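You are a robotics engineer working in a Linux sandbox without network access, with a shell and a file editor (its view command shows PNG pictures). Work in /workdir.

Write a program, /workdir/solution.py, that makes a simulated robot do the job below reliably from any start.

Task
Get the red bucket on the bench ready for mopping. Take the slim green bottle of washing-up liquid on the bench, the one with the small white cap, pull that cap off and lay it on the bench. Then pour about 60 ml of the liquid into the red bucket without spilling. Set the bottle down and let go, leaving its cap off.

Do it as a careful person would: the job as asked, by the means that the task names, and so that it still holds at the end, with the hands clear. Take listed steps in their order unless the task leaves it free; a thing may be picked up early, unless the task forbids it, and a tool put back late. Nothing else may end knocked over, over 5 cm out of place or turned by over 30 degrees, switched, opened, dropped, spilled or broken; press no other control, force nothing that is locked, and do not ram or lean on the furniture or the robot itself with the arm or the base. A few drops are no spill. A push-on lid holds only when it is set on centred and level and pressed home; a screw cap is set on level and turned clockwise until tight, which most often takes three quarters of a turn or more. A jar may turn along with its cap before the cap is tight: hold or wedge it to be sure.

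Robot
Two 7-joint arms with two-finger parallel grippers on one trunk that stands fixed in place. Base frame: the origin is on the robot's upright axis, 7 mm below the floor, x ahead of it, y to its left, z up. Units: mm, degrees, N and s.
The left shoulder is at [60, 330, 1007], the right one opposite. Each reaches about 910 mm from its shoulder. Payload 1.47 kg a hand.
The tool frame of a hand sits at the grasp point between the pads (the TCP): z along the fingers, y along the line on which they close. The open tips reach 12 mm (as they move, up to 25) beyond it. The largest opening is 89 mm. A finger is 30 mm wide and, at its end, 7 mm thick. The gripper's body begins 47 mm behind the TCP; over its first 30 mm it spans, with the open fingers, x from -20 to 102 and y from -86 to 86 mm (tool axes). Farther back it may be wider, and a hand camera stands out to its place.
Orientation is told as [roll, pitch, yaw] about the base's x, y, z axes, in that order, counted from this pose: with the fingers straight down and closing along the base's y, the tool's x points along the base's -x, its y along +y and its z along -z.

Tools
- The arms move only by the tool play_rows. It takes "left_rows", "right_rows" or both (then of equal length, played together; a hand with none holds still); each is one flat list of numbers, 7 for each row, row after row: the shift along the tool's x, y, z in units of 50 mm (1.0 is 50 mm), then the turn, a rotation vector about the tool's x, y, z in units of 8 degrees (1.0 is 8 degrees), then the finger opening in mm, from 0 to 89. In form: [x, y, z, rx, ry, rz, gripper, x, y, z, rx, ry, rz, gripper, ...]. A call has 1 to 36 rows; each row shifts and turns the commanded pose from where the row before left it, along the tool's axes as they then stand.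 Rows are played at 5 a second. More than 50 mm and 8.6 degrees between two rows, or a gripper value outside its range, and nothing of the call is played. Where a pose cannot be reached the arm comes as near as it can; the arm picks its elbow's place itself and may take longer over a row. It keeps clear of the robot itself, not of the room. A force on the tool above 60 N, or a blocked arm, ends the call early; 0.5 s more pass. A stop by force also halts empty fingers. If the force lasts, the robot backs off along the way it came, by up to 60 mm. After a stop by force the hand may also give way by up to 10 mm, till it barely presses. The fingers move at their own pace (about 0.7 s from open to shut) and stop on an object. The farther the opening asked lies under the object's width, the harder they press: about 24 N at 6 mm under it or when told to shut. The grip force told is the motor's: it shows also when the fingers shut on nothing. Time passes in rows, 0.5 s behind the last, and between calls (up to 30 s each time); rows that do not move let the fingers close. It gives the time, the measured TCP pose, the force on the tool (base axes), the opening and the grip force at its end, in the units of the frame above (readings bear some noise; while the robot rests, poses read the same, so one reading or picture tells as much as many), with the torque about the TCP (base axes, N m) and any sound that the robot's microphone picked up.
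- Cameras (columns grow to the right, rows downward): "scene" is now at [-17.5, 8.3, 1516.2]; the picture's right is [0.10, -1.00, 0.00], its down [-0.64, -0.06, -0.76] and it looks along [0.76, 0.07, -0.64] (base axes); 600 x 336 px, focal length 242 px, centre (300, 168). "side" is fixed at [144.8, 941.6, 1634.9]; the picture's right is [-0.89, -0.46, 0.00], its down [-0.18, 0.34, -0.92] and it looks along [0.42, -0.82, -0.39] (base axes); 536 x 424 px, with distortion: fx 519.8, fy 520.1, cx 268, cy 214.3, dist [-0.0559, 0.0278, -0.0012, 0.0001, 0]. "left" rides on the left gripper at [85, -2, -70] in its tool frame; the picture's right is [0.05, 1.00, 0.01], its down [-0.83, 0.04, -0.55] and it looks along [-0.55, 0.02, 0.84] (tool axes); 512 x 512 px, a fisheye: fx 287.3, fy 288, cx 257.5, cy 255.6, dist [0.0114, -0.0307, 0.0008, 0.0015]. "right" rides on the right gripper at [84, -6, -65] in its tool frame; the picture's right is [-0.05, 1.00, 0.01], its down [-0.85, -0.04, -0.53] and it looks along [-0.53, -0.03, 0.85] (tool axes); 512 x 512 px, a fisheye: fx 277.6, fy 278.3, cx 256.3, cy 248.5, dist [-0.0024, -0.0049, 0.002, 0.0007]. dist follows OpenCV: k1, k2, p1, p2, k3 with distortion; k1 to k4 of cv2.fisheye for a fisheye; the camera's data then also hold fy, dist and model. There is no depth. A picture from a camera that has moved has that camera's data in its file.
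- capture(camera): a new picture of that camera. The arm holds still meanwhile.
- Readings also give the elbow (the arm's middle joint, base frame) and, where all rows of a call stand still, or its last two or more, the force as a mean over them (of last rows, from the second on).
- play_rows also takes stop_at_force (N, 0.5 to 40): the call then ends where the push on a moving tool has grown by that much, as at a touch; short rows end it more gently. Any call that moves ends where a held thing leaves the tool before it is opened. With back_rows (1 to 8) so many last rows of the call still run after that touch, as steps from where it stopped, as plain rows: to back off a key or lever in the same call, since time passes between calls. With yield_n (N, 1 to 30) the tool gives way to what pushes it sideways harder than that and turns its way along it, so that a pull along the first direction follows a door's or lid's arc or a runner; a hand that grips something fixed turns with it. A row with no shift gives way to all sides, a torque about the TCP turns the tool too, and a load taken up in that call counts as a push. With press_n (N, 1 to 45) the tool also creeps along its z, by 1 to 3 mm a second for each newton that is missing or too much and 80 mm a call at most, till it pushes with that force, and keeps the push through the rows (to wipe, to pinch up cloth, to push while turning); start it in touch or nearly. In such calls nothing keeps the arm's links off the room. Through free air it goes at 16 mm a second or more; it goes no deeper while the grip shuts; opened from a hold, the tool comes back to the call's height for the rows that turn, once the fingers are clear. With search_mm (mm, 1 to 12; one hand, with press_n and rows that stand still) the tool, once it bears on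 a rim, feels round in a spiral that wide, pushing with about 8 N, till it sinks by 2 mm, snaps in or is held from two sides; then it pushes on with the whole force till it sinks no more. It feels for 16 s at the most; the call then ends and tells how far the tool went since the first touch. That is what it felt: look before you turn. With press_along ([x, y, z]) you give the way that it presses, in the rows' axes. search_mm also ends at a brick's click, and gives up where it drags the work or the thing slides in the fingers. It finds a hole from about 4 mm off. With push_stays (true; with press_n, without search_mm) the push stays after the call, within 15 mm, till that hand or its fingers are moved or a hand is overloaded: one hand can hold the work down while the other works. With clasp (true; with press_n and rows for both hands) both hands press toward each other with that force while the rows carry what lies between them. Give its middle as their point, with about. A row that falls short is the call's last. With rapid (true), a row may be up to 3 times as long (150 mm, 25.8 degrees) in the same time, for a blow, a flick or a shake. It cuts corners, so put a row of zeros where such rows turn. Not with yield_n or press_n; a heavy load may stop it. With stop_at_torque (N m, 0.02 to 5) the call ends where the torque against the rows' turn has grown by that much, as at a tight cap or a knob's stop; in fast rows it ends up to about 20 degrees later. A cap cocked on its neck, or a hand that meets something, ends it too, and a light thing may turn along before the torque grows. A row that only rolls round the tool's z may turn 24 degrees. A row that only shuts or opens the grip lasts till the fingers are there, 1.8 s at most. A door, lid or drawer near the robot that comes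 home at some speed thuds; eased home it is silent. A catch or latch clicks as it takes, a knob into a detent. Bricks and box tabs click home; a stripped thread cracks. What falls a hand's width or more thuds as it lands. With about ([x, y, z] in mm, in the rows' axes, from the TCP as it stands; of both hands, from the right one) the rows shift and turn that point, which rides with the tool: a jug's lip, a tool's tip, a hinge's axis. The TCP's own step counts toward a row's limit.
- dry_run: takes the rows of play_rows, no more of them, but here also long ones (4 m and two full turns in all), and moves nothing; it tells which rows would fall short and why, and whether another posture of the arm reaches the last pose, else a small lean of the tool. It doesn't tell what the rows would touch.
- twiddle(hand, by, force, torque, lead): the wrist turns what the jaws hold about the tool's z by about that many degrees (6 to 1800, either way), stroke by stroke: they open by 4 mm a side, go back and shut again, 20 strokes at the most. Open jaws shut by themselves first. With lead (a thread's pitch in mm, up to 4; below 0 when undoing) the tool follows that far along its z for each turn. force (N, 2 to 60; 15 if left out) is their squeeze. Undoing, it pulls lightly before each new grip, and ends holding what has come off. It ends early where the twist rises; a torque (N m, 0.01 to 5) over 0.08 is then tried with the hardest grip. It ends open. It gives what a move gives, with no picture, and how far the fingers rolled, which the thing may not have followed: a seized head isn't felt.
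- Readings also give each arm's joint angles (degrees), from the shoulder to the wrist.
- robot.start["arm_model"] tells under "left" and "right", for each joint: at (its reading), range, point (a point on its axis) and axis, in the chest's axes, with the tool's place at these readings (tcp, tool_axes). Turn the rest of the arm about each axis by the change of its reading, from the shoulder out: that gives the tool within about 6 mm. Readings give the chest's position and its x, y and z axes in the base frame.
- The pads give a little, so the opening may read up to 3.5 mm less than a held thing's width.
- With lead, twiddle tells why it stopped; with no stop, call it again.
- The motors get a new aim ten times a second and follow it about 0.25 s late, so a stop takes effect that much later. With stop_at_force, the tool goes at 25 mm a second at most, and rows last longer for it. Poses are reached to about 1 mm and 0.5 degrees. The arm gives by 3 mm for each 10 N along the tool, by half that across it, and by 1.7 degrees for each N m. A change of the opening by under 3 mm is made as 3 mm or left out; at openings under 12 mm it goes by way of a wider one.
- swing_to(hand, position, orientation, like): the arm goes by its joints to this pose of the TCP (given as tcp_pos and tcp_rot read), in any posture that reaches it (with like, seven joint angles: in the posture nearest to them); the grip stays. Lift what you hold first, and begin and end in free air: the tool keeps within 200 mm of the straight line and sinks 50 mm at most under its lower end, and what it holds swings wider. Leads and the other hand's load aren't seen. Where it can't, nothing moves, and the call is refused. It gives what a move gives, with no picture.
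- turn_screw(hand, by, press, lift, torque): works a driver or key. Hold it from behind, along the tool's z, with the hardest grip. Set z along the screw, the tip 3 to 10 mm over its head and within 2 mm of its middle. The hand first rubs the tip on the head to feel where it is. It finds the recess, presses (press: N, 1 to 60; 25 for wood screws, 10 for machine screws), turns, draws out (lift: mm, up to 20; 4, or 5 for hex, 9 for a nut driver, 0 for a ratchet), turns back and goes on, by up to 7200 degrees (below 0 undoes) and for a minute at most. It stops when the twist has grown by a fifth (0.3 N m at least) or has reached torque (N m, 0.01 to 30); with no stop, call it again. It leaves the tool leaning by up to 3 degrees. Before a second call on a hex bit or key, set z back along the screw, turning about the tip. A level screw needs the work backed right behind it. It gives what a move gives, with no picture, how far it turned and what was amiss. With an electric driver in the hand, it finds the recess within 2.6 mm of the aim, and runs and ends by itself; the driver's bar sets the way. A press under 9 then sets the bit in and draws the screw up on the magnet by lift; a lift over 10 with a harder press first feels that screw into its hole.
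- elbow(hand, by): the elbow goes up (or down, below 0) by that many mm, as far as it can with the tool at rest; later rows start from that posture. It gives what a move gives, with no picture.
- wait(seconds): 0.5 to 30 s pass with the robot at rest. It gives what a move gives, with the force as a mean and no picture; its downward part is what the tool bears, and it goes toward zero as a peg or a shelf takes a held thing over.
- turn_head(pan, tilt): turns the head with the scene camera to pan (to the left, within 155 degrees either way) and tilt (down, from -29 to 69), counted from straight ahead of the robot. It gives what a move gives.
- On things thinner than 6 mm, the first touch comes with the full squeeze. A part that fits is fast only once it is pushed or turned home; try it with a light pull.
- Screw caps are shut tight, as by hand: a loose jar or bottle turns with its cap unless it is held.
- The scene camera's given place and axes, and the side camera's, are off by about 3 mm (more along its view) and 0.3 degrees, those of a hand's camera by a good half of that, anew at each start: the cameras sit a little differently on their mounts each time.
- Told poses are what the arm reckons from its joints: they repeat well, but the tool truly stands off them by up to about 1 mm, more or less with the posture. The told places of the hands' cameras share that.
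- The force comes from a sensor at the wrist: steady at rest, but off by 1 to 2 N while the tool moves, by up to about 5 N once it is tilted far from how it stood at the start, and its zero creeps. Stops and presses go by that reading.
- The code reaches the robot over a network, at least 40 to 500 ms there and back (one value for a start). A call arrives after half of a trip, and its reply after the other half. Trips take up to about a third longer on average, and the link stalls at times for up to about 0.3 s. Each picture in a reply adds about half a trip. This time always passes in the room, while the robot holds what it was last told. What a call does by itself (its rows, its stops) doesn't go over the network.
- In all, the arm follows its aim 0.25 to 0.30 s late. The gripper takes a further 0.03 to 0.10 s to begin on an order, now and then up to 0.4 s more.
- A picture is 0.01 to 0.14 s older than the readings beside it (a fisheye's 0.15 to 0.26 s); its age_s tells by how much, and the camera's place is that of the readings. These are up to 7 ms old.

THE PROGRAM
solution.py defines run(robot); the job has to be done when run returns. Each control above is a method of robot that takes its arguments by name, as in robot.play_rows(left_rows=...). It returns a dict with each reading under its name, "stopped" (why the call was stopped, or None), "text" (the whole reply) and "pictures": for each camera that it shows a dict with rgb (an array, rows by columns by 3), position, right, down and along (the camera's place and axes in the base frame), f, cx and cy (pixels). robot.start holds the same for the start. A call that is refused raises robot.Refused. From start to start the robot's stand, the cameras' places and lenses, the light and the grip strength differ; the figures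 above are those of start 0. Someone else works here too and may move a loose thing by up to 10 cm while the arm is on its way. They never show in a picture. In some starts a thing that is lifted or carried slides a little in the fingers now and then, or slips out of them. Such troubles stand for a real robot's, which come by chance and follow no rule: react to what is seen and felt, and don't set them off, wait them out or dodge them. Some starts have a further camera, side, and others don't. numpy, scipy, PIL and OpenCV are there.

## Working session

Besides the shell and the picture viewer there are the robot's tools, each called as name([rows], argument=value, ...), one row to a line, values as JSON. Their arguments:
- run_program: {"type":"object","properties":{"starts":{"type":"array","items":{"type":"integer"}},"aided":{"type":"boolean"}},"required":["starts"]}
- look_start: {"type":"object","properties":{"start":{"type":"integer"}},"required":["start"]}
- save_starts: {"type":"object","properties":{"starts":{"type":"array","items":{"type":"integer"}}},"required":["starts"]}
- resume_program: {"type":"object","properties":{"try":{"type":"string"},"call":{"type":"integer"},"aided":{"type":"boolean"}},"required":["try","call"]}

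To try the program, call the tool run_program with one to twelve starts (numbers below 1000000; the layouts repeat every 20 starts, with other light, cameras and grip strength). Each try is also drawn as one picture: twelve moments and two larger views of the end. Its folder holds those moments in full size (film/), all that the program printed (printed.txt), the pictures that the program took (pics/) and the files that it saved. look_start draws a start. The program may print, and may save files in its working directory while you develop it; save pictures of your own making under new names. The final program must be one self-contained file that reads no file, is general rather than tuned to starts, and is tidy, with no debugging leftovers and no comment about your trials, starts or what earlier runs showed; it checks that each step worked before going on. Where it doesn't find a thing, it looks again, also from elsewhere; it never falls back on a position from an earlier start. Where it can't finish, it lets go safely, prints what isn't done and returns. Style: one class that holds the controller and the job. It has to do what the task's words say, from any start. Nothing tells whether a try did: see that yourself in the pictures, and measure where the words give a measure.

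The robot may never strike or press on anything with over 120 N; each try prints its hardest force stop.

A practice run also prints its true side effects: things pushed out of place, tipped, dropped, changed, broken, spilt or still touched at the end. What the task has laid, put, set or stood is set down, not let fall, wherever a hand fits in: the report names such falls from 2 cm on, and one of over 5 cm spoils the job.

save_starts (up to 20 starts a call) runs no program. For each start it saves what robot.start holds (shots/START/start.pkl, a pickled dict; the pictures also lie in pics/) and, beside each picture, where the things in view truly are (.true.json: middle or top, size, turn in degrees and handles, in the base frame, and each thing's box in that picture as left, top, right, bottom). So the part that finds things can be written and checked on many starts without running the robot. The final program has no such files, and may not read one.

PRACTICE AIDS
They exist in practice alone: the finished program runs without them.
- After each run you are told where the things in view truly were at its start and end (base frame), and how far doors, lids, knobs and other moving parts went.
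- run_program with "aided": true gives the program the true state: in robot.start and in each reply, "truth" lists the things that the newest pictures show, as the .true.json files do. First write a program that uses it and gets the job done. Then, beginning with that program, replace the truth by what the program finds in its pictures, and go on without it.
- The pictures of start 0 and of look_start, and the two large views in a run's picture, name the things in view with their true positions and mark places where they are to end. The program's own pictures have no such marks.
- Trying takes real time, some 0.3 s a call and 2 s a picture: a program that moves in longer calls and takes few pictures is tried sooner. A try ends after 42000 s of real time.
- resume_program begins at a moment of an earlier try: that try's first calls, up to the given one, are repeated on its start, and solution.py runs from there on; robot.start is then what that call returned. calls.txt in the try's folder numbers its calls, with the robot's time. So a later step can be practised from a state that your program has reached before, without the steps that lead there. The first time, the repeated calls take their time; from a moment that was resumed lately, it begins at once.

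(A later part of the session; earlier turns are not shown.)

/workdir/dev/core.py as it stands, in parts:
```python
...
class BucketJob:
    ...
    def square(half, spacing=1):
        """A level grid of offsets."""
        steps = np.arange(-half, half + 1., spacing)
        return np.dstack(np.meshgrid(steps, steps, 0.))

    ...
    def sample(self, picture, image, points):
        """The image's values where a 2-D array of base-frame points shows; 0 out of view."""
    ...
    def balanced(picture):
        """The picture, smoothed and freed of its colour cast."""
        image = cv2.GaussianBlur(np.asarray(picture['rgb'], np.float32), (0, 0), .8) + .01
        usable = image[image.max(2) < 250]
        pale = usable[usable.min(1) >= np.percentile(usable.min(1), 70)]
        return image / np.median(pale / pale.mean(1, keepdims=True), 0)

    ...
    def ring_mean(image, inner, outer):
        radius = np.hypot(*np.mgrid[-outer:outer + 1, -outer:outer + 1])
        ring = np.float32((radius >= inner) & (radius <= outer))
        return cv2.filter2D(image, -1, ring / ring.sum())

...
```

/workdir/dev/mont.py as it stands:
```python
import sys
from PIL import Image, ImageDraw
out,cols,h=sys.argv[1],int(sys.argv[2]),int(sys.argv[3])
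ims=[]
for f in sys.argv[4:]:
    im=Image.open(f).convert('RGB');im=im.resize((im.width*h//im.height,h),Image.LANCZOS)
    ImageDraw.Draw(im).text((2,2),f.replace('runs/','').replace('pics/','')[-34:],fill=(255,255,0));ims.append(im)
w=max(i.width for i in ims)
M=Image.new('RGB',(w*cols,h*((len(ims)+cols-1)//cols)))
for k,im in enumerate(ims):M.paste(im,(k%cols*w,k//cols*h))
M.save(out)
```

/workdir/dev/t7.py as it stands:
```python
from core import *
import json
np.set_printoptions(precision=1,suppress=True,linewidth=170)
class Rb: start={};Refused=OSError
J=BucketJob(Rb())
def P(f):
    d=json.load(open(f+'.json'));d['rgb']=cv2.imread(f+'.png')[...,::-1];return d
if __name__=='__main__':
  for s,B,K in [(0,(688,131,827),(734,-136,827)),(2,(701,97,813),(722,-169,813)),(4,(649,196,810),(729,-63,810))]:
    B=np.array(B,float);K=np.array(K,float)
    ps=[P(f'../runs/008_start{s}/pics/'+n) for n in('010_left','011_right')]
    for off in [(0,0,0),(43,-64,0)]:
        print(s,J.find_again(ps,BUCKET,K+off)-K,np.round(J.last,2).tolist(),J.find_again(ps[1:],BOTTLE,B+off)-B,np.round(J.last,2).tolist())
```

```bash
cd /workdir/dev; sed -n 270,365p core.py
```

```text
        offsets = np.r_[normals[:, 0] * radii[:-1] + normals[:, 1] * heights[:-1], heights[-1], 0]
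        normals = np.vstack([normals, [0, 1], [0, -1]])

        def gap(distance):
            x, y, z = (eyes + rays * distance[:, None]).T
            return (normals @ [np.hypot(x, y), z] - offsets[:, None]).max(0)

        nearest = ((heights[-1] / 2 * UP - eyes) * rays).sum(1)
        for stride in 128 / 2. ** np.arange(13):
            nearest -= stride * np.sign(gap(nearest + .005) - gap(nearest - .005))
        return gap(nearest), eyes[:, 2] + rays[:, 2] * nearest

    def find(self, pictures, thing, around, spread, spacing=10):
        """The foot of the upright thing, sought within spread (x, y, z) of where it is expected."""
        name, colour, outline = thing
        grid = np.meshgrid(*[np.arange(-half, half + 1, spacing) for half in spread])
        offsets = np.stack(grid, -1).reshape(-1, 3)
        scores = self.likeness(pictures, thing, around + offsets) - .12 * offsets.any(1)
        foot = around + offsets[scores.argmax()]
        free = np.eye(3)[np.nonzero(spread)]
        eyes, rays, inner = np.concatenate([self.edge_rays(p, colour) for p in pictures], 1)
        for tolerance in (25, 12, 6, 3):
            gap, height = self.graze(outline, eyes - foot, rays)
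            pixel = np.linalg.norm(eyes - foot - 130 * UP, axis=1) / 270
            use = ((abs(gap) < tolerance + pixel) & (height > outline[0, 1] / 3)
                   & (gap - self.graze(outline, eyes - foot, inner)[0] > .4 * pixel)
                   & (np.interp(height, *outline.T) > CAP_WIDTH / 2))
            if pixel[use].sum() < 80 * len(pictures):
                break
            noise = np.hypot(1, pixel[use] / 2)
            fit = least_squares(lambda shift: self.graze(outline, eyes[use] - foot - shift @ free, rays[use])[0] / noise,
                                np.ones(len(free)), loss='soft_l1', f_scale=tolerance / 6, max_nfev=15)
            foot = foot + fit.x @ free
        else:
            self.last = (pixel[use].sum() / len(pictures), self.likeness(pictures, thing, foot[None])[0])
            if self.likeness(pictures, thing, foot[None])[0] > .3:
                return foot
        raise RuntimeError(f'no upright {name} in view')

    def find_again(self, pictures, thing, foot):
        """Follow a thing that may have been shifted on the bench."""
        return self.find(pictures, thing, foot, (130, 130, 0))

    def neck_is_bare(self, picture):
        side = self.unit(np.cross(self.bottle - picture['position'], UP))
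        patch = self.square(4) @ [2 * side, UP, UP]
        neck = self.bottle + (CAP_TOP - CAP_HEIGHT / 2) * UP + patch
        return self.sample(picture, self.coloured(picture, 'green')[1], neck).mean() > .5

    def free_spot(self, picture, wish, spots):
        """The spot nearest the wish with only the bench's colour, or the bottle's, around it."""
        image = cv2.GaussianBlur(self.balanced(picture), (0, 0), 2) + 3
        disc = self.square(60, 10)
        around = np.array(spots)[:, None] + disc[np.linalg.norm(disc, axis=2) <= 60]
        hues = self.sample(picture, image / image.mean(2, keepdims=True), around)
        foreign = np.linalg.norm(hues - np.median(hues, (0, 1)), axis=2) > .2
        foreign &= self.sample(picture, self.coloured(picture, 'green')[1], around) == 0
        return spots[np.argmin(1500 * foreign.mean(1) + np.linalg.norm(spots - wish, axis=1))]

    @staticmethod
    def ring_mean(image, inner, outer):
        radius = np.hypot(*np.mgrid[-outer:outer + 1, -outer:outer + 1])
        ring = np.float32((radius >= inner) & (radius <= outer))
        return cv2.filter2D(image, -1, ring / ring.sum())

    def cap_stands(self, picture, spot):
        """Whether the cap's smooth top shows on the speckled bench near the spot."""
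        top = spot + CAP_HEIGHT * UP + self.square(50)
        light = np.log(self.sample(picture, self.balanced(picture), top).mean(2) + 3)
        roughness = np.log(np.hypot(*np.gradient(light)) + .003)
        contrast = self.ring_mean(roughness, 11, 15) - self.ring_mean(roughness, 0, 8)
        self.last = contrast[25:-25, 25:-25].max()
        return contrast[25:-25, 25:-25].max() > 1.5

    def new_patches(self, before, after):
        """Cap-sized places on the bench where two pictures from one viewpoint differ most."""
        points = self.bottle + self.square(400, 2)
        views = [self.sample(picture, self.balanced(picture), points) + 3 for picture in (before, after)]
        old, new = [np.log(view.mean(2)) for view in views]
        grey = np.all([np.ptp(view, axis=2) < .4 * view.mean(2) for view in views], 0)
        bench = cv2.erode(np.uint8(grey & (old > np.percentile(old, 80) - 1.2)), np.ones((9, 9))) > 0
        change = new - old - cv2.GaussianBlur(new - old, (0, 0), 12)
        change = np.maximum(abs(change) - np.hypot(*np.gradient(old)) - .03, 0)
        score = (self.ring_mean(change, 0, 9) - 3 * self.ring_mean(change, 14, 20)) * bench
        patches = []
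        while len(patches) < 3 and score.max() > .01:
            self.last = score.max()
            patches.append(points.reshape(-1, 3)[score.argmax()])
            score[np.linalg.norm(points - patches[-1], axis=2) < 50] = 0
        return patches

    def puddle(self, ratio, shade):
        """The volume (ml) and middle of the low dome of liquid that darkens a map to this shade."""
        cells = self.square(100)
        radius = np.linalg.norm(cells, axis=2)
        wet = np.uint8((ratio < shade * np.median(ratio[radius > FLOOR_RADIUS + 9])) & (radius < FLOOR_RADIUS + 6))
```

```bash
cd /workdir/dev; cat > t26.py <<'EOF'
from t7 import *
import pickle
ims=[]
for s in (105,120,104,38):
    D=pickle.load(open(f'../runs/017_start{s}/D.pkl','rb'))
    for tag,b,spot,t,p in D['pics']:
        print(s,tag,b,spot,t and (t['centre'],t['tilt']))
        cv2.imwrite(f'/tmp/c_{s}_{tag[0]}_{tag[1]}.png',np.asarray(p['rgb'])[...,::-1])
EOF
python3 t26.py; python3 mont.py /tmp/m.png 4 400 /tmp/c_105_1_0.png /tmp/c_105_1_1.png /tmp/c_120_1_0.png /tmp/c_120_1_1.png /tmp/c_104_1_0.png /tmp/c_104_1_1.png /tmp/c_38_1_0.png /tmp/c_38_1_1.png
```

```text
105 (0, 0) [741.4 145.1 827.4] [716.4 305.1 827.4] ([715.0, 304.0, 837.0], 0)
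105 (0, 1) [741.4 145.1 827.4] [716.4 305.1 827.4] ([715.0, 304.0, 837.0], 0)
105 (0, 'near') [741.4 145.1 827.4] [716.4 305.1 827.4] ([715.0, 304.0, 837.0], 0)
105 (1, 0) [741.4 145.1 827.4] [671.4 315.1 827.4] ([663.0, 323.0, 842.0], 90)
105 (1, 1) [741.4 145.1 827.4] [671.4 315.1 827.4] ([663.0, 323.0, 842.0], 90)
105 (1, 'near') [741.4 145.1 827.4] [671.4 315.1 827.4] ([663.0, 323.0, 842.0], 90)
105 (2, 0) [741.4 145.1 827.4] [671.4 315.1 827.4] ([678.0, 314.0, 842.0], 90)
105 (2, 1) [741.4 145.1 827.4] [671.4 315.1 827.4] ([678.0, 314.0, 842.0], 90)
105 (2, 'near') [741.4 145.1 827.4] [671.4 315.1 827.4] ([678.0, 314.0, 842.0], 90)
105 (3, 0) [741.4 145.1 827.4] [671.4 315.1 827.4] ([667.0, 316.0, 837.0], 180)
105 (3, 1) [741.4 145.1 827.4] [671.4 315.1 827.4] ([667.0, 316.0, 837.0], 180)
105 (3, 'near') [741.4 145.1 827.4] [671.4 315.1 827.4] ([667.0, 316.0, 837.0], 180)
105 (4, 'near') [741.4 145.1 827.4] [671.4 315.1 827.4] ([666.0, 315.0, 842.0], 90)
120 (0, 0) [687.5 131.2 827.6] [662.5 291.2 827.6] ([663.0, 289.0, 835.0], 0)
120 (0, 1) [687.5 131.2 827.6] [662.5 291.2 827.6] ([663.0, 289.0, 835.0], 0)
120 (0, 'near') [687.5 131.2 827.6] [662.5 291.2 827.6] ([663.0, 289.0, 835.0], 0)
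120 (1, 0) [687.5 131.2 827.6] [617.5 301.2 827.6] ([608.0, 292.0, 840.0], 90)
120 (1, 1) [687.5 131.2 827.6] [617.5 301.2 827.6] ([608.0, 292.0, 840.0], 90)
120 (1, 'near') [687.5 131.2 827.6] [617.5 301.2 827.6] ([608.0, 292.0, 840.0], 90)
120 (2, 0) [687.5 131.2 827.6] [617.5 301.2 827.6] ([614.0, 302.0, 835.0], 180)
120 (2, 1) [687.5 131.2 827.6] [617.5 301.2 827.6] ([614.0, 302.0, 835.0], 180)
120 (2, 'near') [687.5 131.2 827.6] [617.5 301.2 827.6] ([614.0, 302.0, 835.0], 180)
120 (3, 0) [687.5 131.2 827.6] [617.5 301.2 827.6] ([612.0, 302.0, 840.0], 90)
120 (3, 1) [687.5 131.2 827.6] [617.5 301.2 827.6] ([612.0, 302.0, 840.0], 90)
120 (3, 'near') [687.5 131.2 827.6] [617.5 301.2 827.6] ([612.0, 302.0, 840.0], 90)
120 (4, 'near') [687.5 131.2 827.6] [617.5 301.2 827.6] ([618.0, 303.0, 835.0], 0)
104 (0, 0) [647.9 197.6 810. ] [622.9 357.6 810. ] ([625.0, 357.0, 818.0], 0)
104 (0, 1) [647.9 197.6 810. ] [622.9 357.6 810. ] ([625.0, 357.0, 818.0], 0)
104 (0, 'near') [647.9 197.6 810. ] [622.9 357.6 810. ] ([625.0, 357.0, 818.0], 0)
104 (1, 0) [647.9 197.6 810. ] [577.9 367.6 810. ] ([570.0, 374.0, 823.0], 90)
104 (1, 1) [647.9 197.6 810. ] [577.9 367.6 810. ] ([570.0, 374.0, 823.0], 90)
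104 (1, 'near') [647.9 197.6 810. ] [577.9 367.6 810. ] ([570.0, 374.0, 823.0], 90)
104 (2, 0) [647.9 197.6 810. ] [577.9 367.6 810. ] ([577.0, 367.0, 818.0], 180)
104 (2, 1) [647.9 197.6 810. ] [577.9 367.6 810. ] ([577.0, 367.0, 818.0], 180)
104 (2, 'near') [647.9 197.6 810. ] [577.9 367.6 810. ] ([577.0, 367.0, 818.0], 180)
104 (3, 0) [647.9 197.6 810. ] [577.9 367.6 810. ] ([573.0, 373.0, 823.0], 90)
104 (3, 1) [647.9 197.6 810. ] [577.9 367.6 810. ] ([573.0, 373.0, 823.0], 90)
104 (3, 'near') [647.9 197.6 810. ] [577.9 367.6 810. ] ([573.0, 373.0, 823.0], 90)
104 (4, 'near') [647.9 197.6 810. ] [577.9 367.6 810. ] ([578.0, 366.0, 818.0], 0)
38 (0, 0) [727.1  31.3 819.6] [702.1 191.3 819.6] ([700.0, 191.0, 829.0], 0)
38 (0, 1) [727.1  31.3 819.6] [702.1 191.3 819.6] ([700.0, 191.0, 829.0], 0)
38 (0, 'near') [727.1  31.3 819.6] [702.1 191.3 819.6] ([700.0, 191.0, 829.0], 0)
38 (1, 0) [727.1  31.3 819.6] [657.1 201.3 819.6] ([652.0, 200.0, 834.0], 90)
38 (1, 1) [727.1  31.3 819.6] [657.1 201.3 819.6] ([652.0, 200.0, 834.0], 90)
38 (1, 'near') [727.1  31.3 819.6] [657.1 201.3 819.6] ([652.0, 200.0, 834.0], 90)
38 (2, 0) [727.1  31.3 819.6] [657.1 201.3 819.6] ([658.0, 203.0, 829.0], 180)
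38 (2, 1) [727.1  31.3 819.6] [657.1 201.3 819.6] ([658.0, 203.0, 829.0], 180)
38 (2, 'near') [727.1  31.3 819.6] [657.1 201.3 819.6] ([658.0, 203.0, 829.0], 180)
38 (3, 0) [727.1  31.3 819.6] [657.1 201.3 819.6] ([655.0, 205.0, 834.0], 90)
38 (3, 1) [727.1  31.3 819.6] [657.1 201.3 819.6] ([655.0, 205.0, 834.0], 90)
38 (3, 'near') [727.1  31.3 819.6] [657.1 201.3 819.6] ([655.0, 205.0, 834.0], 90)
38 (4, 'near') [727.1  31.3 819.6] [657.1 201.3 819.6] ([665.0, 198.0, 829.0], 0)
```

View /tmp/m.png

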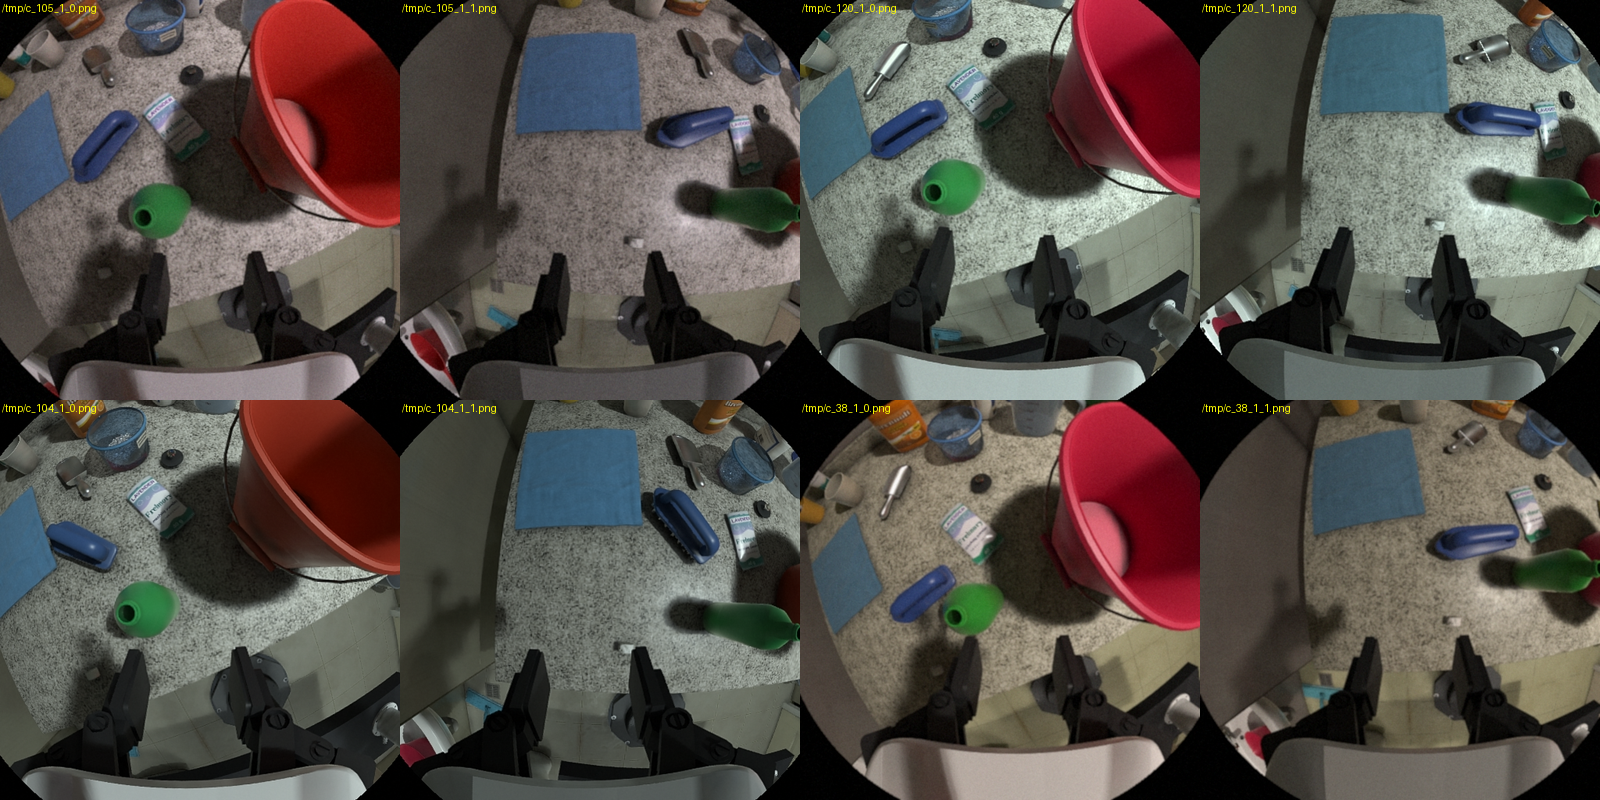

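```bash
cd /workdir/dev; cat > t27.py <<'EOF'
from t7 import *
import pickle
def score(p,b):
    pts=b+[-20,120,14]+J.square(330,2)
    view=J.sample(p,J.balanced(p),pts)+3
    light=np.log(view.min(2))
    rough=np.log(np.hypot(*np.gradient(light))+.008)
    # brighter than the ring on all sides
    inner=J.ring_mean(light,0,3)
    soft=cv2.GaussianBlur(light,(0,0),2)
    ring=np.stack([np.roll(soft,(int(round(11*np.cos(a))),int(round(11*np.sin(a)))),(0,1)) for a in np.radians(np.arange(0,360,30))])
    bright=inner-np.sort(ring,0)[-3]
    smooth=J.ring_mean(rough,6,10)-J.ring_mean(rough,0,3)
    grey=np.ptp(cv2.blur(view,(5,5)),axis=2)/cv2.blur(view,(5,5)).mean(2)
    return pts,view,bright,smooth,grey
if __name__=='__main__':
  rows=[]
  for s in (105,120,104,38):
    D=pickle.load(open(f'../runs/017_start{s}/D.pkl','rb'));row=[]
    for tag,b,spot,t,p in D['pics']:
        pts,view,br,sm,gr=score(p,b)
        d=np.linalg.norm((pts-t['centre'])[...,:2],axis=2)
        sc=np.sqrt(np.clip(br,0,.4)*np.clip(sm,0,3))*(gr<.25)
        i=np.unravel_index(np.where(d<12,sc,-1).argmax(),d.shape);j=np.unravel_index(np.where(d>25,sc,-1).argmax(),d.shape)
        print(s,tag,t['tilt'],'true %.2f (b %.2f s %.2f g %.2f) err'%(sc[i],br[i],sm[i],gr[i]),(pts[i]-t['centre'])[:2],' false %.2f (b %.2f s %.2f g %.2f)'%(sc[j],br[j],sm[j],gr[j]),(pts[j]-b)[:2])
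        c=np.unravel_index(d.argmin(),d.shape);v=view[c[0]-25:c[0]+25,c[1]-25:c[1]+25]
        row.append(cv2.resize(np.clip(v/np.percentile(v,99)*240,0,255).astype(np.uint8),(120,120),interpolation=cv2.INTER_CUBIC))
    rows.append(np.hstack(row))
  cv2.imwrite('/tmp/m.png',np.vstack(rows)[...,::-1])
EOF
python3 t27.py
```

```text
105 (0, 0) 0 true 0.00 (b -0.40 s -0.04 g 0.02) err [ -3.6 -10.9]  false 0.74 (b 0.41 s 1.37 g 0.07) [-200. -210.]
105 (0, 1) 0 true 0.53 (b 0.17 s 1.69 g 0.08) err [0.4 7.1]  false 0.89 (b 0.43 s 1.99 g 0.12) [-324.   20.]
105 (0, 'near') 0 true 0.14 (b 0.07 s 0.29 g 0.04) err [ -3.6 -10.9]  false 0.70 (b 0.41 s 1.24 g 0.07) [-224.  424.]
105 (1, 0) 90 true 0.71 (b 0.50 s 1.27 g 0.07) err [-1.6  4.1]  false 0.61 (b 0.33 s 1.13 g 0.04) [-222.  162.]
105 (1, 1) 90 true 0.25 (b 0.21 s 0.29 g 0.07) err [-3.6 -3.9]  false 0.75 (b 0.48 s 1.41 g 0.13) [-250.  150.]
105 (1, 'near') 90 true 0.31 (b 0.28 s 0.34 g 0.06) err [-5.6 -3.9]  false 0.81 (b 0.47 s 1.63 g 0.10) [-200.  340.]
105 (2, 0) 90 true 0.68 (b 0.39 s 1.16 g 0.08) err [-0.6  3.1]  false 0.69 (b 0.37 s 1.30 g 0.04) [-156.  164.]
105 (2, 1) 90 true 0.28 (b 0.15 s 0.54 g 0.07) err [-2.6 -4.9]  false 0.77 (b 0.49 s 1.50 g 0.10) [-250.  150.]
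105 (2, 'near') 90 true 0.58 (b 0.30 s 1.13 g 0.06) err [-4.6 -0.9]  false 0.77 (b 0.42 s 1.47 g 0.11) [-202.  342.]
105 (3, 0) 180 true 0.00 (b -0.18 s -0.27 g 0.16) err [ -3.6 -10.9]  false 0.66 (b 0.31 s 1.41 g 0.04) [-222.  162.]
105 (3, 1) 180 true 0.00 (b -0.12 s -0.36 g 0.04) err [ -3.6 -10.9]  false 0.78 (b 0.43 s 1.53 g 0.10) [-250.  152.]
105 (3, 'near') 180 true 0.00 (b -0.25 s -0.82 g 0.02) err [ -3.6 -10.9]  false 0.85 (b 0.46 s 1.79 g 0.10) [-198.  338.]
105 (4, 'near') 90 true 0.62 (b 0.27 s 1.41 g 0.07) err [-4.6 -3.9]  false 0.83 (b 0.40 s 1.73 g 0.11) [-202.  342.]
120 (0, 0) 0 true 0.00 (b -0.09 s 0.32 g 0.05) err [ -1.5 -11.8]  false 0.81 (b 0.68 s 1.63 g 0.05) [310.  76.]
120 (0, 1) 0 true 0.55 (b 0.15 s 2.00 g 0.07) err [0.5 4.2]  false 0.75 (b 0.52 s 1.42 g 0.11) [-216.   78.]
120 (0, 'near') 0 true 0.62 (b 0.20 s 1.95 g 0.07) err [ 2.5 -5.8]  false 0.62 (b 0.38 s 1.02 g 0.10) [166. -76.]
120 (1, 0) 90 true 0.72 (b 0.40 s 1.30 g 0.09) err [ 1.5 -2.8]  false 0.79 (b 0.75 s 1.58 g 0.03) [310.  76.]
120 (1, 1) 90 true 0.30 (b 0.20 s 0.46 g 0.07) err [-0.5 -2.8]  false 0.61 (b 0.55 s 0.93 g 0.08) [136. -46.]
120 (1, 'near') 90 true 0.55 (b 0.28 s 1.08 g 0.07) err [-2.5 -6.8]  false 0.97 (b 0.50 s 2.33 g 0.05) [-198.  316.]
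120 (2, 0) 180 true 0.00 (b -0.39 s -0.86 g 0.19) err [ -4.5 -10.8]  false 0.79 (b 0.74 s 1.58 g 0.03) [310.  76.]
120 (2, 1) 180 true 0.00 (b -0.10 s -0.19 g 0.02) err [ -4.5 -10.8]  false 0.67 (b 0.38 s 1.19 g 0.10) [-228.  152.]
120 (2, 'near') 180 true 0.00 (b -0.43 s -1.08 g 0.02) err [ -4.5 -10.8]  false 0.97 (b 0.48 s 2.34 g 0.04) [-202.  318.]
120 (3, 0) 90 true 0.65 (b 0.47 s 1.07 g 0.06) err [ 1.5 -6.8]  false 0.78 (b 0.74 s 1.53 g 0.03) [310.  74.]
120 (3, 1) 90 true 0.32 (b 0.21 s 0.49 g 0.07) err [-0.5 -6.8]  false 0.71 (b 0.29 s 1.72 g 0.09) [-288.   54.]
120 (3, 'near') 90 true 0.65 (b 0.32 s 1.30 g 0.07) err [-2.5 -4.8]  false 0.96 (b 0.47 s 2.32 g 0.04) [-200.  318.]
120 (4, 'near') 0 true 0.85 (b 0.28 s 2.63 g 0.07) err [ 1.5 -1.8]  false 0.95 (b 0.48 s 2.24 g 0.04) [-198.  318.]
104 (0, 0) 0 true 0.00 (b -0.28 s -0.21 g 0.01) err [ -3.1 -11.4]  false 0.78 (b 0.36 s 1.69 g 0.05) [-282.  248.]
104 (0, 1) 0 true 0.82 (b 0.29 s 2.30 g 0.07) err [0.9 2.6]  false 0.85 (b 0.75 s 1.81 g 0.04) [-332.  -46.]
104 (0, 'near') 0 true 0.77 (b 0.32 s 1.86 g 0.06) err [ 2.9 -3.4]  false 0.86 (b 0.40 s 1.84 g 0.00) [ 240. -122.]
104 (1, 0) 90 true 0.50 (b 0.18 s 1.41 g 0.09) err [-2.1 -0.4]  false 0.77 (b 0.33 s 1.79 g 0.09) [196. -54.]
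104 (1, 1) 90 true 0.64 (b 0.43 s 1.03 g 0.06) err [-2.1 -2.4]  false 0.77 (b 0.37 s 1.61 g 0.05) [-294.  338.]
104 (1, 'near') 90 true 0.73 (b 0.52 s 1.34 g 0.06) err [-2.1 -4.4]  false 0.83 (b 0.72 s 1.72 g 0.03) [-350.  404.]
104 (2, 0) 180 true 0.00 (b -0.61 s -0.08 g 0.08) err [ -3.1 -11.4]  false 0.78 (b 0.43 s 1.51 g 0.04) [-326.  196.]
104 (2, 1) 180 true 0.13 (b 0.03 s 0.61 g 0.07) err [-1.1  8.6]  false 0.75 (b 0.29 s 1.91 g 0.07) [-236.   56.]
104 (2, 'near') 180 true 0.29 (b 0.08 s 1.06 g 0.07) err [2.9 8.6]  false 0.93 (b 1.22 s 2.17 g 0.03) [-350.  410.]
104 (3, 0) 90 true 0.32 (b 0.11 s 0.95 g 0.07) err [ 0.9 -3.4]  false 0.77 (b 0.33 s 1.77 g 0.05) [-324.  196.]
104 (3, 1) 90 true 0.65 (b 0.40 s 1.08 g 0.07) err [-1.1 -3.4]  false 0.73 (b 0.31 s 1.71 g 0.08) [196. -56.]
104 (3, 'near') 90 true 0.83 (b 0.49 s 1.72 g 0.06) err [-1.1 -3.4]  false 0.78 (b 0.35 s 1.76 g 0.08) [196. -54.]
104 (4, 'near') 0 true 1.08 (b 0.43 s 2.92 g 0.06) err [-0.1  1.6]  false 0.82 (b 0.65 s 1.67 g 0.03) [-350.  408.]
38 (0, 0) 0 true 0.00 (b -0.66 s -0.24 g 0.08) err [ -0.9 -11.7]  false 0.72 (b 0.40 s 1.31 g 0.14) [-240.  -86.]
38 (0, 1) 0 true 0.69 (b 0.26 s 1.84 g 0.09) err [-2.9  2.3]  false 0.61 (b 0.49 s 0.92 g 0.13) [-238.  110.]
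38 (0, 'near') 0 true 0.58 (b 0.31 s 1.10 g 0.08) err [-0.9 -5.7]  false 0.60 (b 0.37 s 0.99 g 0.04) [42.  4.]
38 (1, 0) 90 true 0.71 (b 0.54 s 1.25 g 0.13) err [-0.9  3.3]  false 0.65 (b 0.34 s 1.25 g 0.11) [-348.  192.]
38 (1, 1) 90 true 0.27 (b 0.26 s 0.27 g 0.08) err [-4.9 -2.7]  false 0.59 (b 0.26 s 1.36 g 0.09) [-284.  114.]
38 (1, 'near') 90 true 0.68 (b 0.36 s 1.30 g 0.08) err [-4.9 -2.7]  false 0.91 (b 0.57 s 2.07 g 0.13) [-170.  350.]
38 (2, 0) 180 true 0.00 (b 0.01 s -0.35 g 0.26) err [ -0.9 -11.7]  false 0.66 (b 0.57 s 1.09 g 0.02) [-24.  98.]
38 (2, 1) 180 true 0.00 (b -0.15 s -0.49 g 0.04) err [ -0.9 -11.7]  false 0.60 (b 0.34 s 1.06 g 0.04) [-292.  112.]
38 (2, 'near') 180 true 0.12 (b 0.02 s 0.90 g 0.07) err [3.1 6.3]  false 0.91 (b 0.63 s 2.05 g 0.12) [-172.  350.]
38 (3, 0) 90 true 0.68 (b 0.52 s 1.16 g 0.14) err [-1.9  0.3]  false 0.66 (b 0.33 s 1.29 g 0.10) [-348.  188.]
38 (3, 1) 90 true 0.27 (b 0.26 s 0.28 g 0.08) err [-3.9 -3.7]  false 0.58 (b 0.24 s 1.39 g 0.06) [-282.  114.]
38 (3, 'near') 90 true 0.62 (b 0.36 s 1.07 g 0.08) err [-3.9 -3.7]  false 0.89 (b 0.58 s 1.99 g 0.13) [-170.  348.]
38 (4, 'near') 0 true 0.93 (b 0.35 s 2.50 g 0.08) err [-1.9 -0.7]  false 0.89 (b 0.75 s 1.96 g 0.13) [-170.  350.]
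```

View /tmp/m.png

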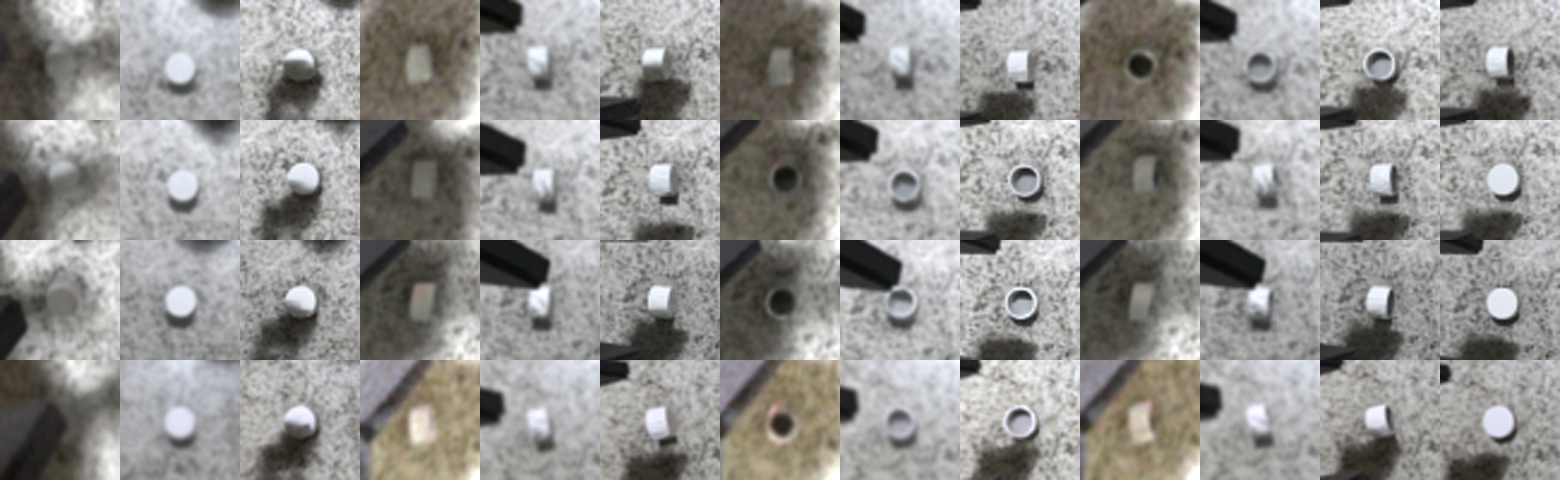

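```bash
cd /workdir/dev; cat > t28.py <<'EOF'
from t7 import *
import pickle
def score(p0,p1,b):
    pts=b+[0,100,10]+J.square(360,2)
    old,new=[np.log(J.sample(p,J.balanced(p),pts).mean(2)+12) for p in (p0,p1)]
    change=new-old
    change-=ndimage.median_filter(change[::3,::3],13).repeat(3,0).repeat(3,1)[:len(pts),:len(pts)] if 0 else cv2.GaussianBlur(change,(0,0),12)
    change=np.clip(abs(change)-np.hypot(*np.gradient(old))-.02,0,.1)*10
    return pts,change,J.ring_mean(change,0,7)-2*J.ring_mean(change,11,16)
if __name__=='__main__':
  rows=[]
  for s in (105,120,104,38):
    D=pickle.load(open(f'../runs/017_start{s}/D.pkl','rb'));row=[]
    T={x[0]:x for x in D['pics']}
    for k in (1,2,3):
      for v in (0,1):
        tag,b,spot,t,p=T[k,v];t0,p0=T[0,v][3:]
        pts,ch,sc=score(p0,p,b)
        d=np.linalg.norm((pts-t['centre'])[...,:2],axis=2);d0=np.linalg.norm((pts-t0['centre'])[...,:2],axis=2)
        i=np.unravel_index(np.where(d<15,sc,-1).argmax(),d.shape);j=np.unravel_index(np.where((d>25)&(d0>25),sc,-1).argmax(),d.shape)
        print(s,tag,t['tilt'],'true %.2f err'%sc[i],(pts[i]-t['centre'])[:2],'old %.2f'%sc[d0<15].max(),' false %.2f'%sc[j],(pts[j]-b)[:2],np.array(p['position'])-p0['position'])
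        if k==2:row.append((ch*255).astype(np.uint8))
    rows.append(np.vstack(row))
  cv2.imwrite('/tmp/m.png',np.hstack(rows))
EOF
python3 t28.py
```

```text
105 (1, 0) 90 true -0.04 err [8.4 4.1] old 0.27  false 0.78 [-44. 236.] [-0.2  0.8  0.1]
105 (1, 1) 90 true 0.26 err [ 2.4 10.1] old 0.56  false 0.30 [-2. 36.] [0.2 0.  0.9]
105 (2, 0) 90 true -0.13 err [ 3.4 13.1] old 0.21  false 0.74 [-44. 234.] [-0.3  1.1  0.5]
105 (2, 1) 90 true 0.07 err [1.4 9.1] old 0.43  false 0.45 [-2. 38.] [-0.1 -0.1  0.3]
105 (3, 0) 180 true -0.14 err [4.4 9.1] old 0.28  false 0.78 [-44. 232.] [ 0.3  1.2 -0.5]
105 (3, 1) 180 true 0.16 err [ 4.4 13.1] old 0.68  false 0.28 [  -4. -248.] [0.3 1.2 0.2]
120 (1, 0) 90 true -0.10 err [ 5.5 -0.8] old 0.05  false 0.44 [-46. 244.] [-0.3  1.1 -0.3]
120 (1, 1) 90 true 0.01 err [ 5.5 13.2] old 0.66  false 0.49 [ 236. -102.] [-0.7  1.1 -0.8]
120 (2, 0) 180 true -0.12 err [1.5 9.2] old 0.18  false 0.53 [-46. 244.] [-0.4 -0.7  0.4]
120 (2, 1) 180 true 0.18 err [ 5.5 11.2] old 0.67  false 0.29 [282.  78.] [-1.2 -0.6 -0.4]
120 (3, 0) 90 true -0.06 err [-6.5  5.2] old 0.24  false 0.44 [-48. 240.] [ 0.  -0.7  0.1]
120 (3, 1) 90 true 0.06 err [5.5 3.2] old 0.39  false 0.31 [ -30. -214.] [ 0.7 -1.1 -1.2]
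104 (1, 0) 90 true -0.29 err [11.9  7.6] old 0.03  false 0.26 [ 18. 460.] [ 0.   1.6 -0.4]
104 (1, 1) 90 true -0.02 err [-2.1 11.6] old 0.56  false 0.21 [-48. 406.] [-0.2  2.4 -0.9]
104 (2, 0) 180 true -0.35 err [-5.1 12.6] old 0.04  false 0.27 [-360.  112.] [0.3 0.4 0.2]
104 (2, 1) 180 true -0.08 err [ 0.9 14.6] old 0.53  false 0.34 [-322.   54.] [ 0.3 -1.2  0.5]
104 (3, 0) 90 true -0.26 err [-1.1  0.6] old 0.08  false 0.28 [-360.  104.] [-0.5  1.5 -0.4]
104 (3, 1) 90 true 0.00 err [-1.1 12.6] old 0.54  false 0.22 [-56. 390.] [-0.7  2.  -0.3]
38 (1, 0) 90 true -0.14 err [-10.9   9.3] old -0.05  false 0.51 [-14. 228.] [ 0.5  0.  -0.1]
38 (1, 1) 90 true 0.22 err [ 3.1 11.3] old 0.72  false 0.27 [-24. 460.] [ 0.8  0.1 -0.4]
38 (2, 0) 180 true -0.18 err [13.1  2.3] old -0.16  false 0.64 [-12. 228.] [ 0.8  0.9 -0.7]
38 (2, 1) 180 true -0.02 err [ 1.1 10.3] old 0.66  false 0.40 [202. -80.] [ 1.2  3.2 -0.5]
38 (3, 0) 90 true -0.28 err [-9.9  4.3] old -0.09  false 0.59 [-12. 228.] [ 0.2 -0.6  0.1]
38 (3, 1) 90 true 0.21 err [0.1 4.3] old 0.70  false 0.36 [-360.  132.] [ 0.9  2.6 -0.3]
```

View /tmp/m.png

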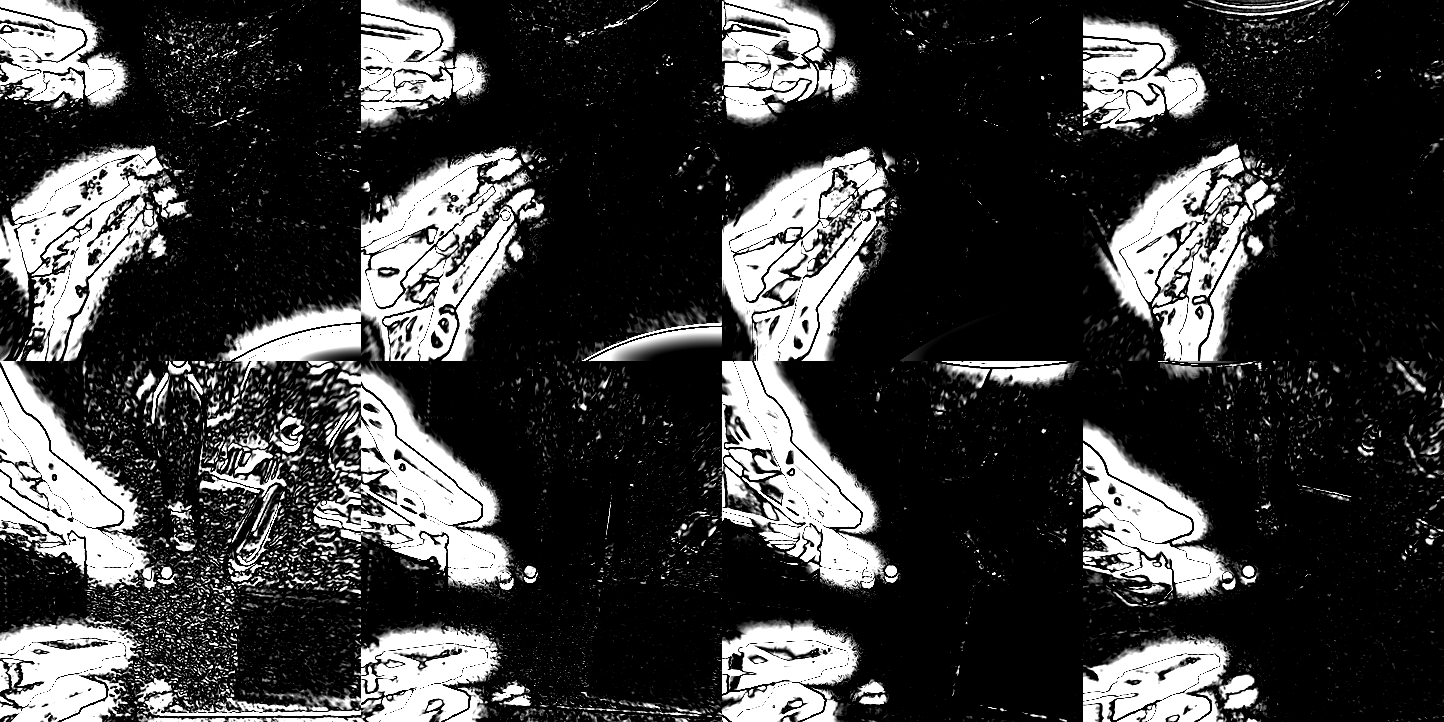

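```bash
cd /workdir/dev; cat > t29.py <<'EOF'
from t7 import *
import pickle
def score(p0,p1,b):
    pts=b+[80,120,10]+J.square(280,2)
    old,new=[np.log(J.sample(p,J.balanced(p),pts).mean(2)+12) for p in (p0,p1)]
    change=new-old
    change-=np.median(change)
    change=np.clip(abs(change)-np.hypot(*np.gradient(old))-.02,0,.06)/.06
    return pts,change,J.ring_mean(change,0,7)-3*J.ring_mean(change,12,20)
if __name__=='__main__':
  rows=[]
  for s in (105,120,104,38):
    D=pickle.load(open(f'../runs/017_start{s}/D.pkl','rb'));row=[]
    T={x[0]:x for x in D['pics']}
    for k0,k in ((1,2),(2,3),(1,3)):
      for v in (0,1):
        tag,b,spot,t,p=T[k,v];t0,p0=T[k0,v][3:]
        pts,ch,sc=score(p0,p,b)
        d=np.linalg.norm((pts-t['centre'])[...,:2],axis=2);d0=np.linalg.norm((pts-t0['centre'])[...,:2],axis=2)
        i=np.unravel_index(np.where(d<15,sc,-1).argmax(),d.shape);j=np.unravel_index(np.where((d>25)&(d0>25),sc,-1).argmax(),d.shape)
        print(s,k0,tag,t0['tilt'],t['tilt'],'true %.2f err'%sc[i],(pts[i]-t['centre'])[:2],' false %.2f'%sc[j],(pts[j]-b)[:2])
        if k==2:row.append((ch*255).astype(np.uint8))
    rows.append(np.vstack(row))
  cv2.imwrite('/tmp/m.png',np.hstack(rows))
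EOF
python3 t29.py; python3 - <<'EOF'
import pickle
for s in (105,120):
    D=pickle.load(open(f'/workdir/runs/017_start{s}/D.pkl','rb'))
    for n,who,tool,t,o in D['calls']:
        if 'grip' in who:print(s,n,who,o['left_width'],o['left_finger_force'],o['left_joint angles'])
EOF
grep -n "lay_cap" ../runs/017_start105/log.txt | sed -n 9,28p | cut -c1-190
```

```text
105 1 (2, 0) 90 90 true 0.17 err [1.4 3.1]  false 0.18 [320.  44.]
105 1 (2, 1) 90 90 true 0.61 err [-8.6  9.1]  false 0.33 [360. -76.]
105 2 (3, 0) 90 180 true 0.36 err [6.4 3.1]  false 0.41 [ 226. -124.]
105 2 (3, 1) 90 180 true 0.08 err [2.4 1.1]  false 0.28 [ 0. 40.]
105 1 (3, 0) 90 180 true 0.48 err [0.4 3.1]  false 0.42 [ 226. -124.]
105 1 (3, 1) 90 180 true 0.36 err [-1.6  7.1]  false 0.32 [  0. 108.]
120 1 (2, 0) 90 180 true 0.53 err [ -2.5 -10.8]  false 0.21 [-162.  340.]
120 1 (2, 1) 90 180 true 0.58 err [3.5 3.2]  false 0.28 [360. 248.]
120 2 (3, 0) 180 90 true 0.41 err [ 1.5 -6.8]  false 0.34 [278.  80.]
120 2 (3, 1) 180 90 true 0.15 err [ 1.5 -2.8]  false 0.38 [  4. 110.]
120 1 (3, 0) 90 90 true -0.14 err [-0.5 -0.8]  false 0.29 [108. 400.]
120 1 (3, 1) 90 90 true 0.21 err [5.5 1.2]  false 0.32 [ 14. 110.]
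104 1 (2, 0) 90 180 true 0.80 err [-3.1  8.6]  false 0.28 [12. 66.]
104 1 (2, 1) 90 180 true 0.51 err [2.9 8.6]  false 0.52 [  72. -160.]
104 2 (3, 0) 180 90 true 0.70 err [0.9 2.6]  false 0.26 [-200.  308.]
104 2 (3, 1) 180 90 true 0.41 err [2.9 4.6]  false 0.73 [  72. -160.]
104 1 (3, 0) 90 90 true 0.39 err [-1.1  0.6]  false 0.25 [-200.  306.]
104 1 (3, 1) 90 90 true 0.44 err [0.9 2.6]  false 0.16 [102. 400.]
38 1 (2, 0) 90 180 true 0.60 err [-4.9  2.3]  false 0.38 [-50. 246.]
38 1 (2, 1) 90 180 true 0.65 err [-0.9  4.3]  false 0.72 [-38. 400.]
38 2 (3, 0) 180 90 true 0.50 err [4.1 0.3]  false 0.36 [-200.  198.]
38 2 (3, 1) 180 90 true 0.61 err [ 0.1 -3.7]  false 0.40 [106. -76.]
38 1 (3, 0) 90 90 true 0.24 err [-3.9 -1.7]  false 0.31 [-200.  198.]
38 1 (3, 1) 90 90 true 0.43 err [ 2.1 12.3]  false 0.36 [-46. 400.]
105 17 uncap/grasp_bottle/grip/set_fingers 88.8 0.0 [-12.2, -4.0, -21.7, 118.2, -92.0, -55.5, 69.6]
105 28 pull_cap/pinch_cap/grip/set_fingers 25.6 28.1 [40.7, 33.4, -40.5, 71.0, 31.0, 61.4, -25.6]
105 53 job/pinch_cap/grip/set_fingers 25.6 27.9 [3.9, 36.1, -1.4, 125.9, 1.1, -42.1, 0.5]
105 72 job/pinch_cap/grip/set_fingers 25.6 28.4 [-6.1, 31.2, 7.5, 137.0, 1.6, -47.8, -4.7]
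105 91 job/pinch_cap/grip/set_fingers 26.4 27.7 [0.6, 32.3, 1.2, 133.9, 0.5, -46.3, -0.9]
105 110 job/pinch_cap/grip/set_fingers 25.9 28.1 [0.5, 31.4, 1.3, 136.2, 1.0, -47.8, -1.2]
120 17 uncap/grasp_bottle/grip/set_fingers 88.8 0.1 [-24.1, -14.5, -12.1, 128.7, -94.5, -56.8, 69.8]
120 28 pull_cap/pinch_cap/grip/set_fingers 25.6 22.4 [49.8, 27.1, -44.9, 79.9, 26.7, 64.0, -24.8]
120 53 job/pinch_cap/grip/set_fingers 25.6 21.8 [12.0, 31.6, -8.3, 136.8, -0.2, -48.1, 4.6]
120 72 job/pinch_cap/grip/set_fingers 25.6 21.7 [16.0, 27.7, -12.5, 147.8, -1.7, -55.1, 7.0]
120 91 job/pinch_cap/grip/set_fingers 25.6 22.8 [1.3, 26.8, 2.0, 146.7, 1.0, -53.1, -1.6]
120 110 job/pinch_cap/grip/set_fingers 25.6 21.9 [3.4, 27.1, -0.9, 147.1, -0.9, -54.0, 0.8]
62:55 90.5 job/lay_cap/lay_cap/move l [676.1 315.1 880.8] [0.4 0.1 0.5] 25.6 [ 2 49 -1 56  0 89  0]  
63:56 91.4 job/lay_cap/lay_cap/move l [675.9 314.9 878. ] [-0.3  0.  -0.3] 25.6 [ 2 49 -1 57  0 89  0]  
64:57 94.8 lay_cap/lay_cap/feel_down/move l [675.4 314.7 856.7] [-0.2  0.2  0.4] 25.6 [ 2 50 -1 60  0 86  0] stopped in row 14 (left hand): the force on the tool changed 
65:58 95.7 lay_cap/lay_cap/feel_down/move l [675.4 314.7 856.7] [-0.4  0.1  2. ] 25.6 [ 2 50 -1 60  0 86  0]  
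66:59 96.8 job/lay_cap/lay_cap/set_fingers l [675.5 314.3 855.3] [0.  0.5 0.6] 45.6 [ 2 50 -1 60  0 85  0]  
67:60 98.5 job/lay_cap/lay_cap/move l [675.6 315.2 896.2] [-0.4  0.3 -0.4] 45.6 [ 2 49 -1 55  0 91  0]  
68:61 101.2 job/lay_cap/lay_cap/move l [676.6 313.7 955.5] [ 0.3 -0.4 -0.1] 45.6 [ -1  17   2 103   3  43 -13]  
69:62 101.2 job/lay_cap/lay_cap/look left
81:74 120.7 job/lay_cap/lay_cap/move l [675.8 314.8 881.3] [-0.3 -0.1 -0.8] 25.6 [ 4 49 -5 58  4 88 -2]  
82:75 121.6 job/lay_cap/lay_cap/move l [675.9 314.5 878.4] [ 0.3 -0.2 -0.6] 25.6 [ 4 49 -5 58  4 88 -2]  
83:76 123.7 lay_cap/lay_cap/feel_down/move l [675.8 314.8 869.6] [ 0.1 -0.2 -0.3] 25.6 [ 4 49 -5 59  4 87 -2] stopped in row 7 (left hand): the force on the tool changed  
84:77 124.6 lay_cap/lay_cap/feel_down/move l [675.8 314.8 869.6] [-0.6 -0.2  1.8] 25.6 [ 4 49 -5 59  4 87 -2]  
85:78 125.7 job/lay_cap/lay_cap/set_fingers l [675.9 314.8 867.6] [ 0.2  0.3 -0.2] 46.0 [ 4 49 -5 60  4 86 -2]  
86:79 127.0 job/lay_cap/lay_cap/move l [675.6 315.5 896.6] [ 0.2  0.1 -0.7] 46.0 [ 4 48 -5 56  4 90 -2]  
87:80 128.9 job/lay_cap/lay_cap/move l [675.7 314.6 956.3] [ 0.3 -0.1 -0.9] 46.0 [  3  17  -3 103   6  43 -15]  
88:81 128.9 job/lay_cap/lay_cap/look left
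100:93 148.4 job/lay_cap/lay_cap/move l [675.8 315.3 880.7] [ 0.5 -0.3 -0.4] 26.4 [ 2 49 -1 58  1 88  0]  
101:94 149.3 job/lay_cap/lay_cap/move l [675.5 315.6 878.2] [ 0.4 -0.2 -0.5] 26.4 [ 2 49 -1 58  1 88  0]  
102:95 152.8 lay_cap/lay_cap/feel_down/move l [675.5 315.5 856.9] [-0.3  0.2  0.1] 26.4 [ 2 50 -1 60  1 85  0] stopped in row 14 (left hand): the force on the tool changed 
103:96 153.6 lay_cap/lay_cap/feel_down/move l [675.6 315.5 856.9] [-0.5  0.3  1.6] 26.4 [ 2 50 -1 60  1 85  0]  
```

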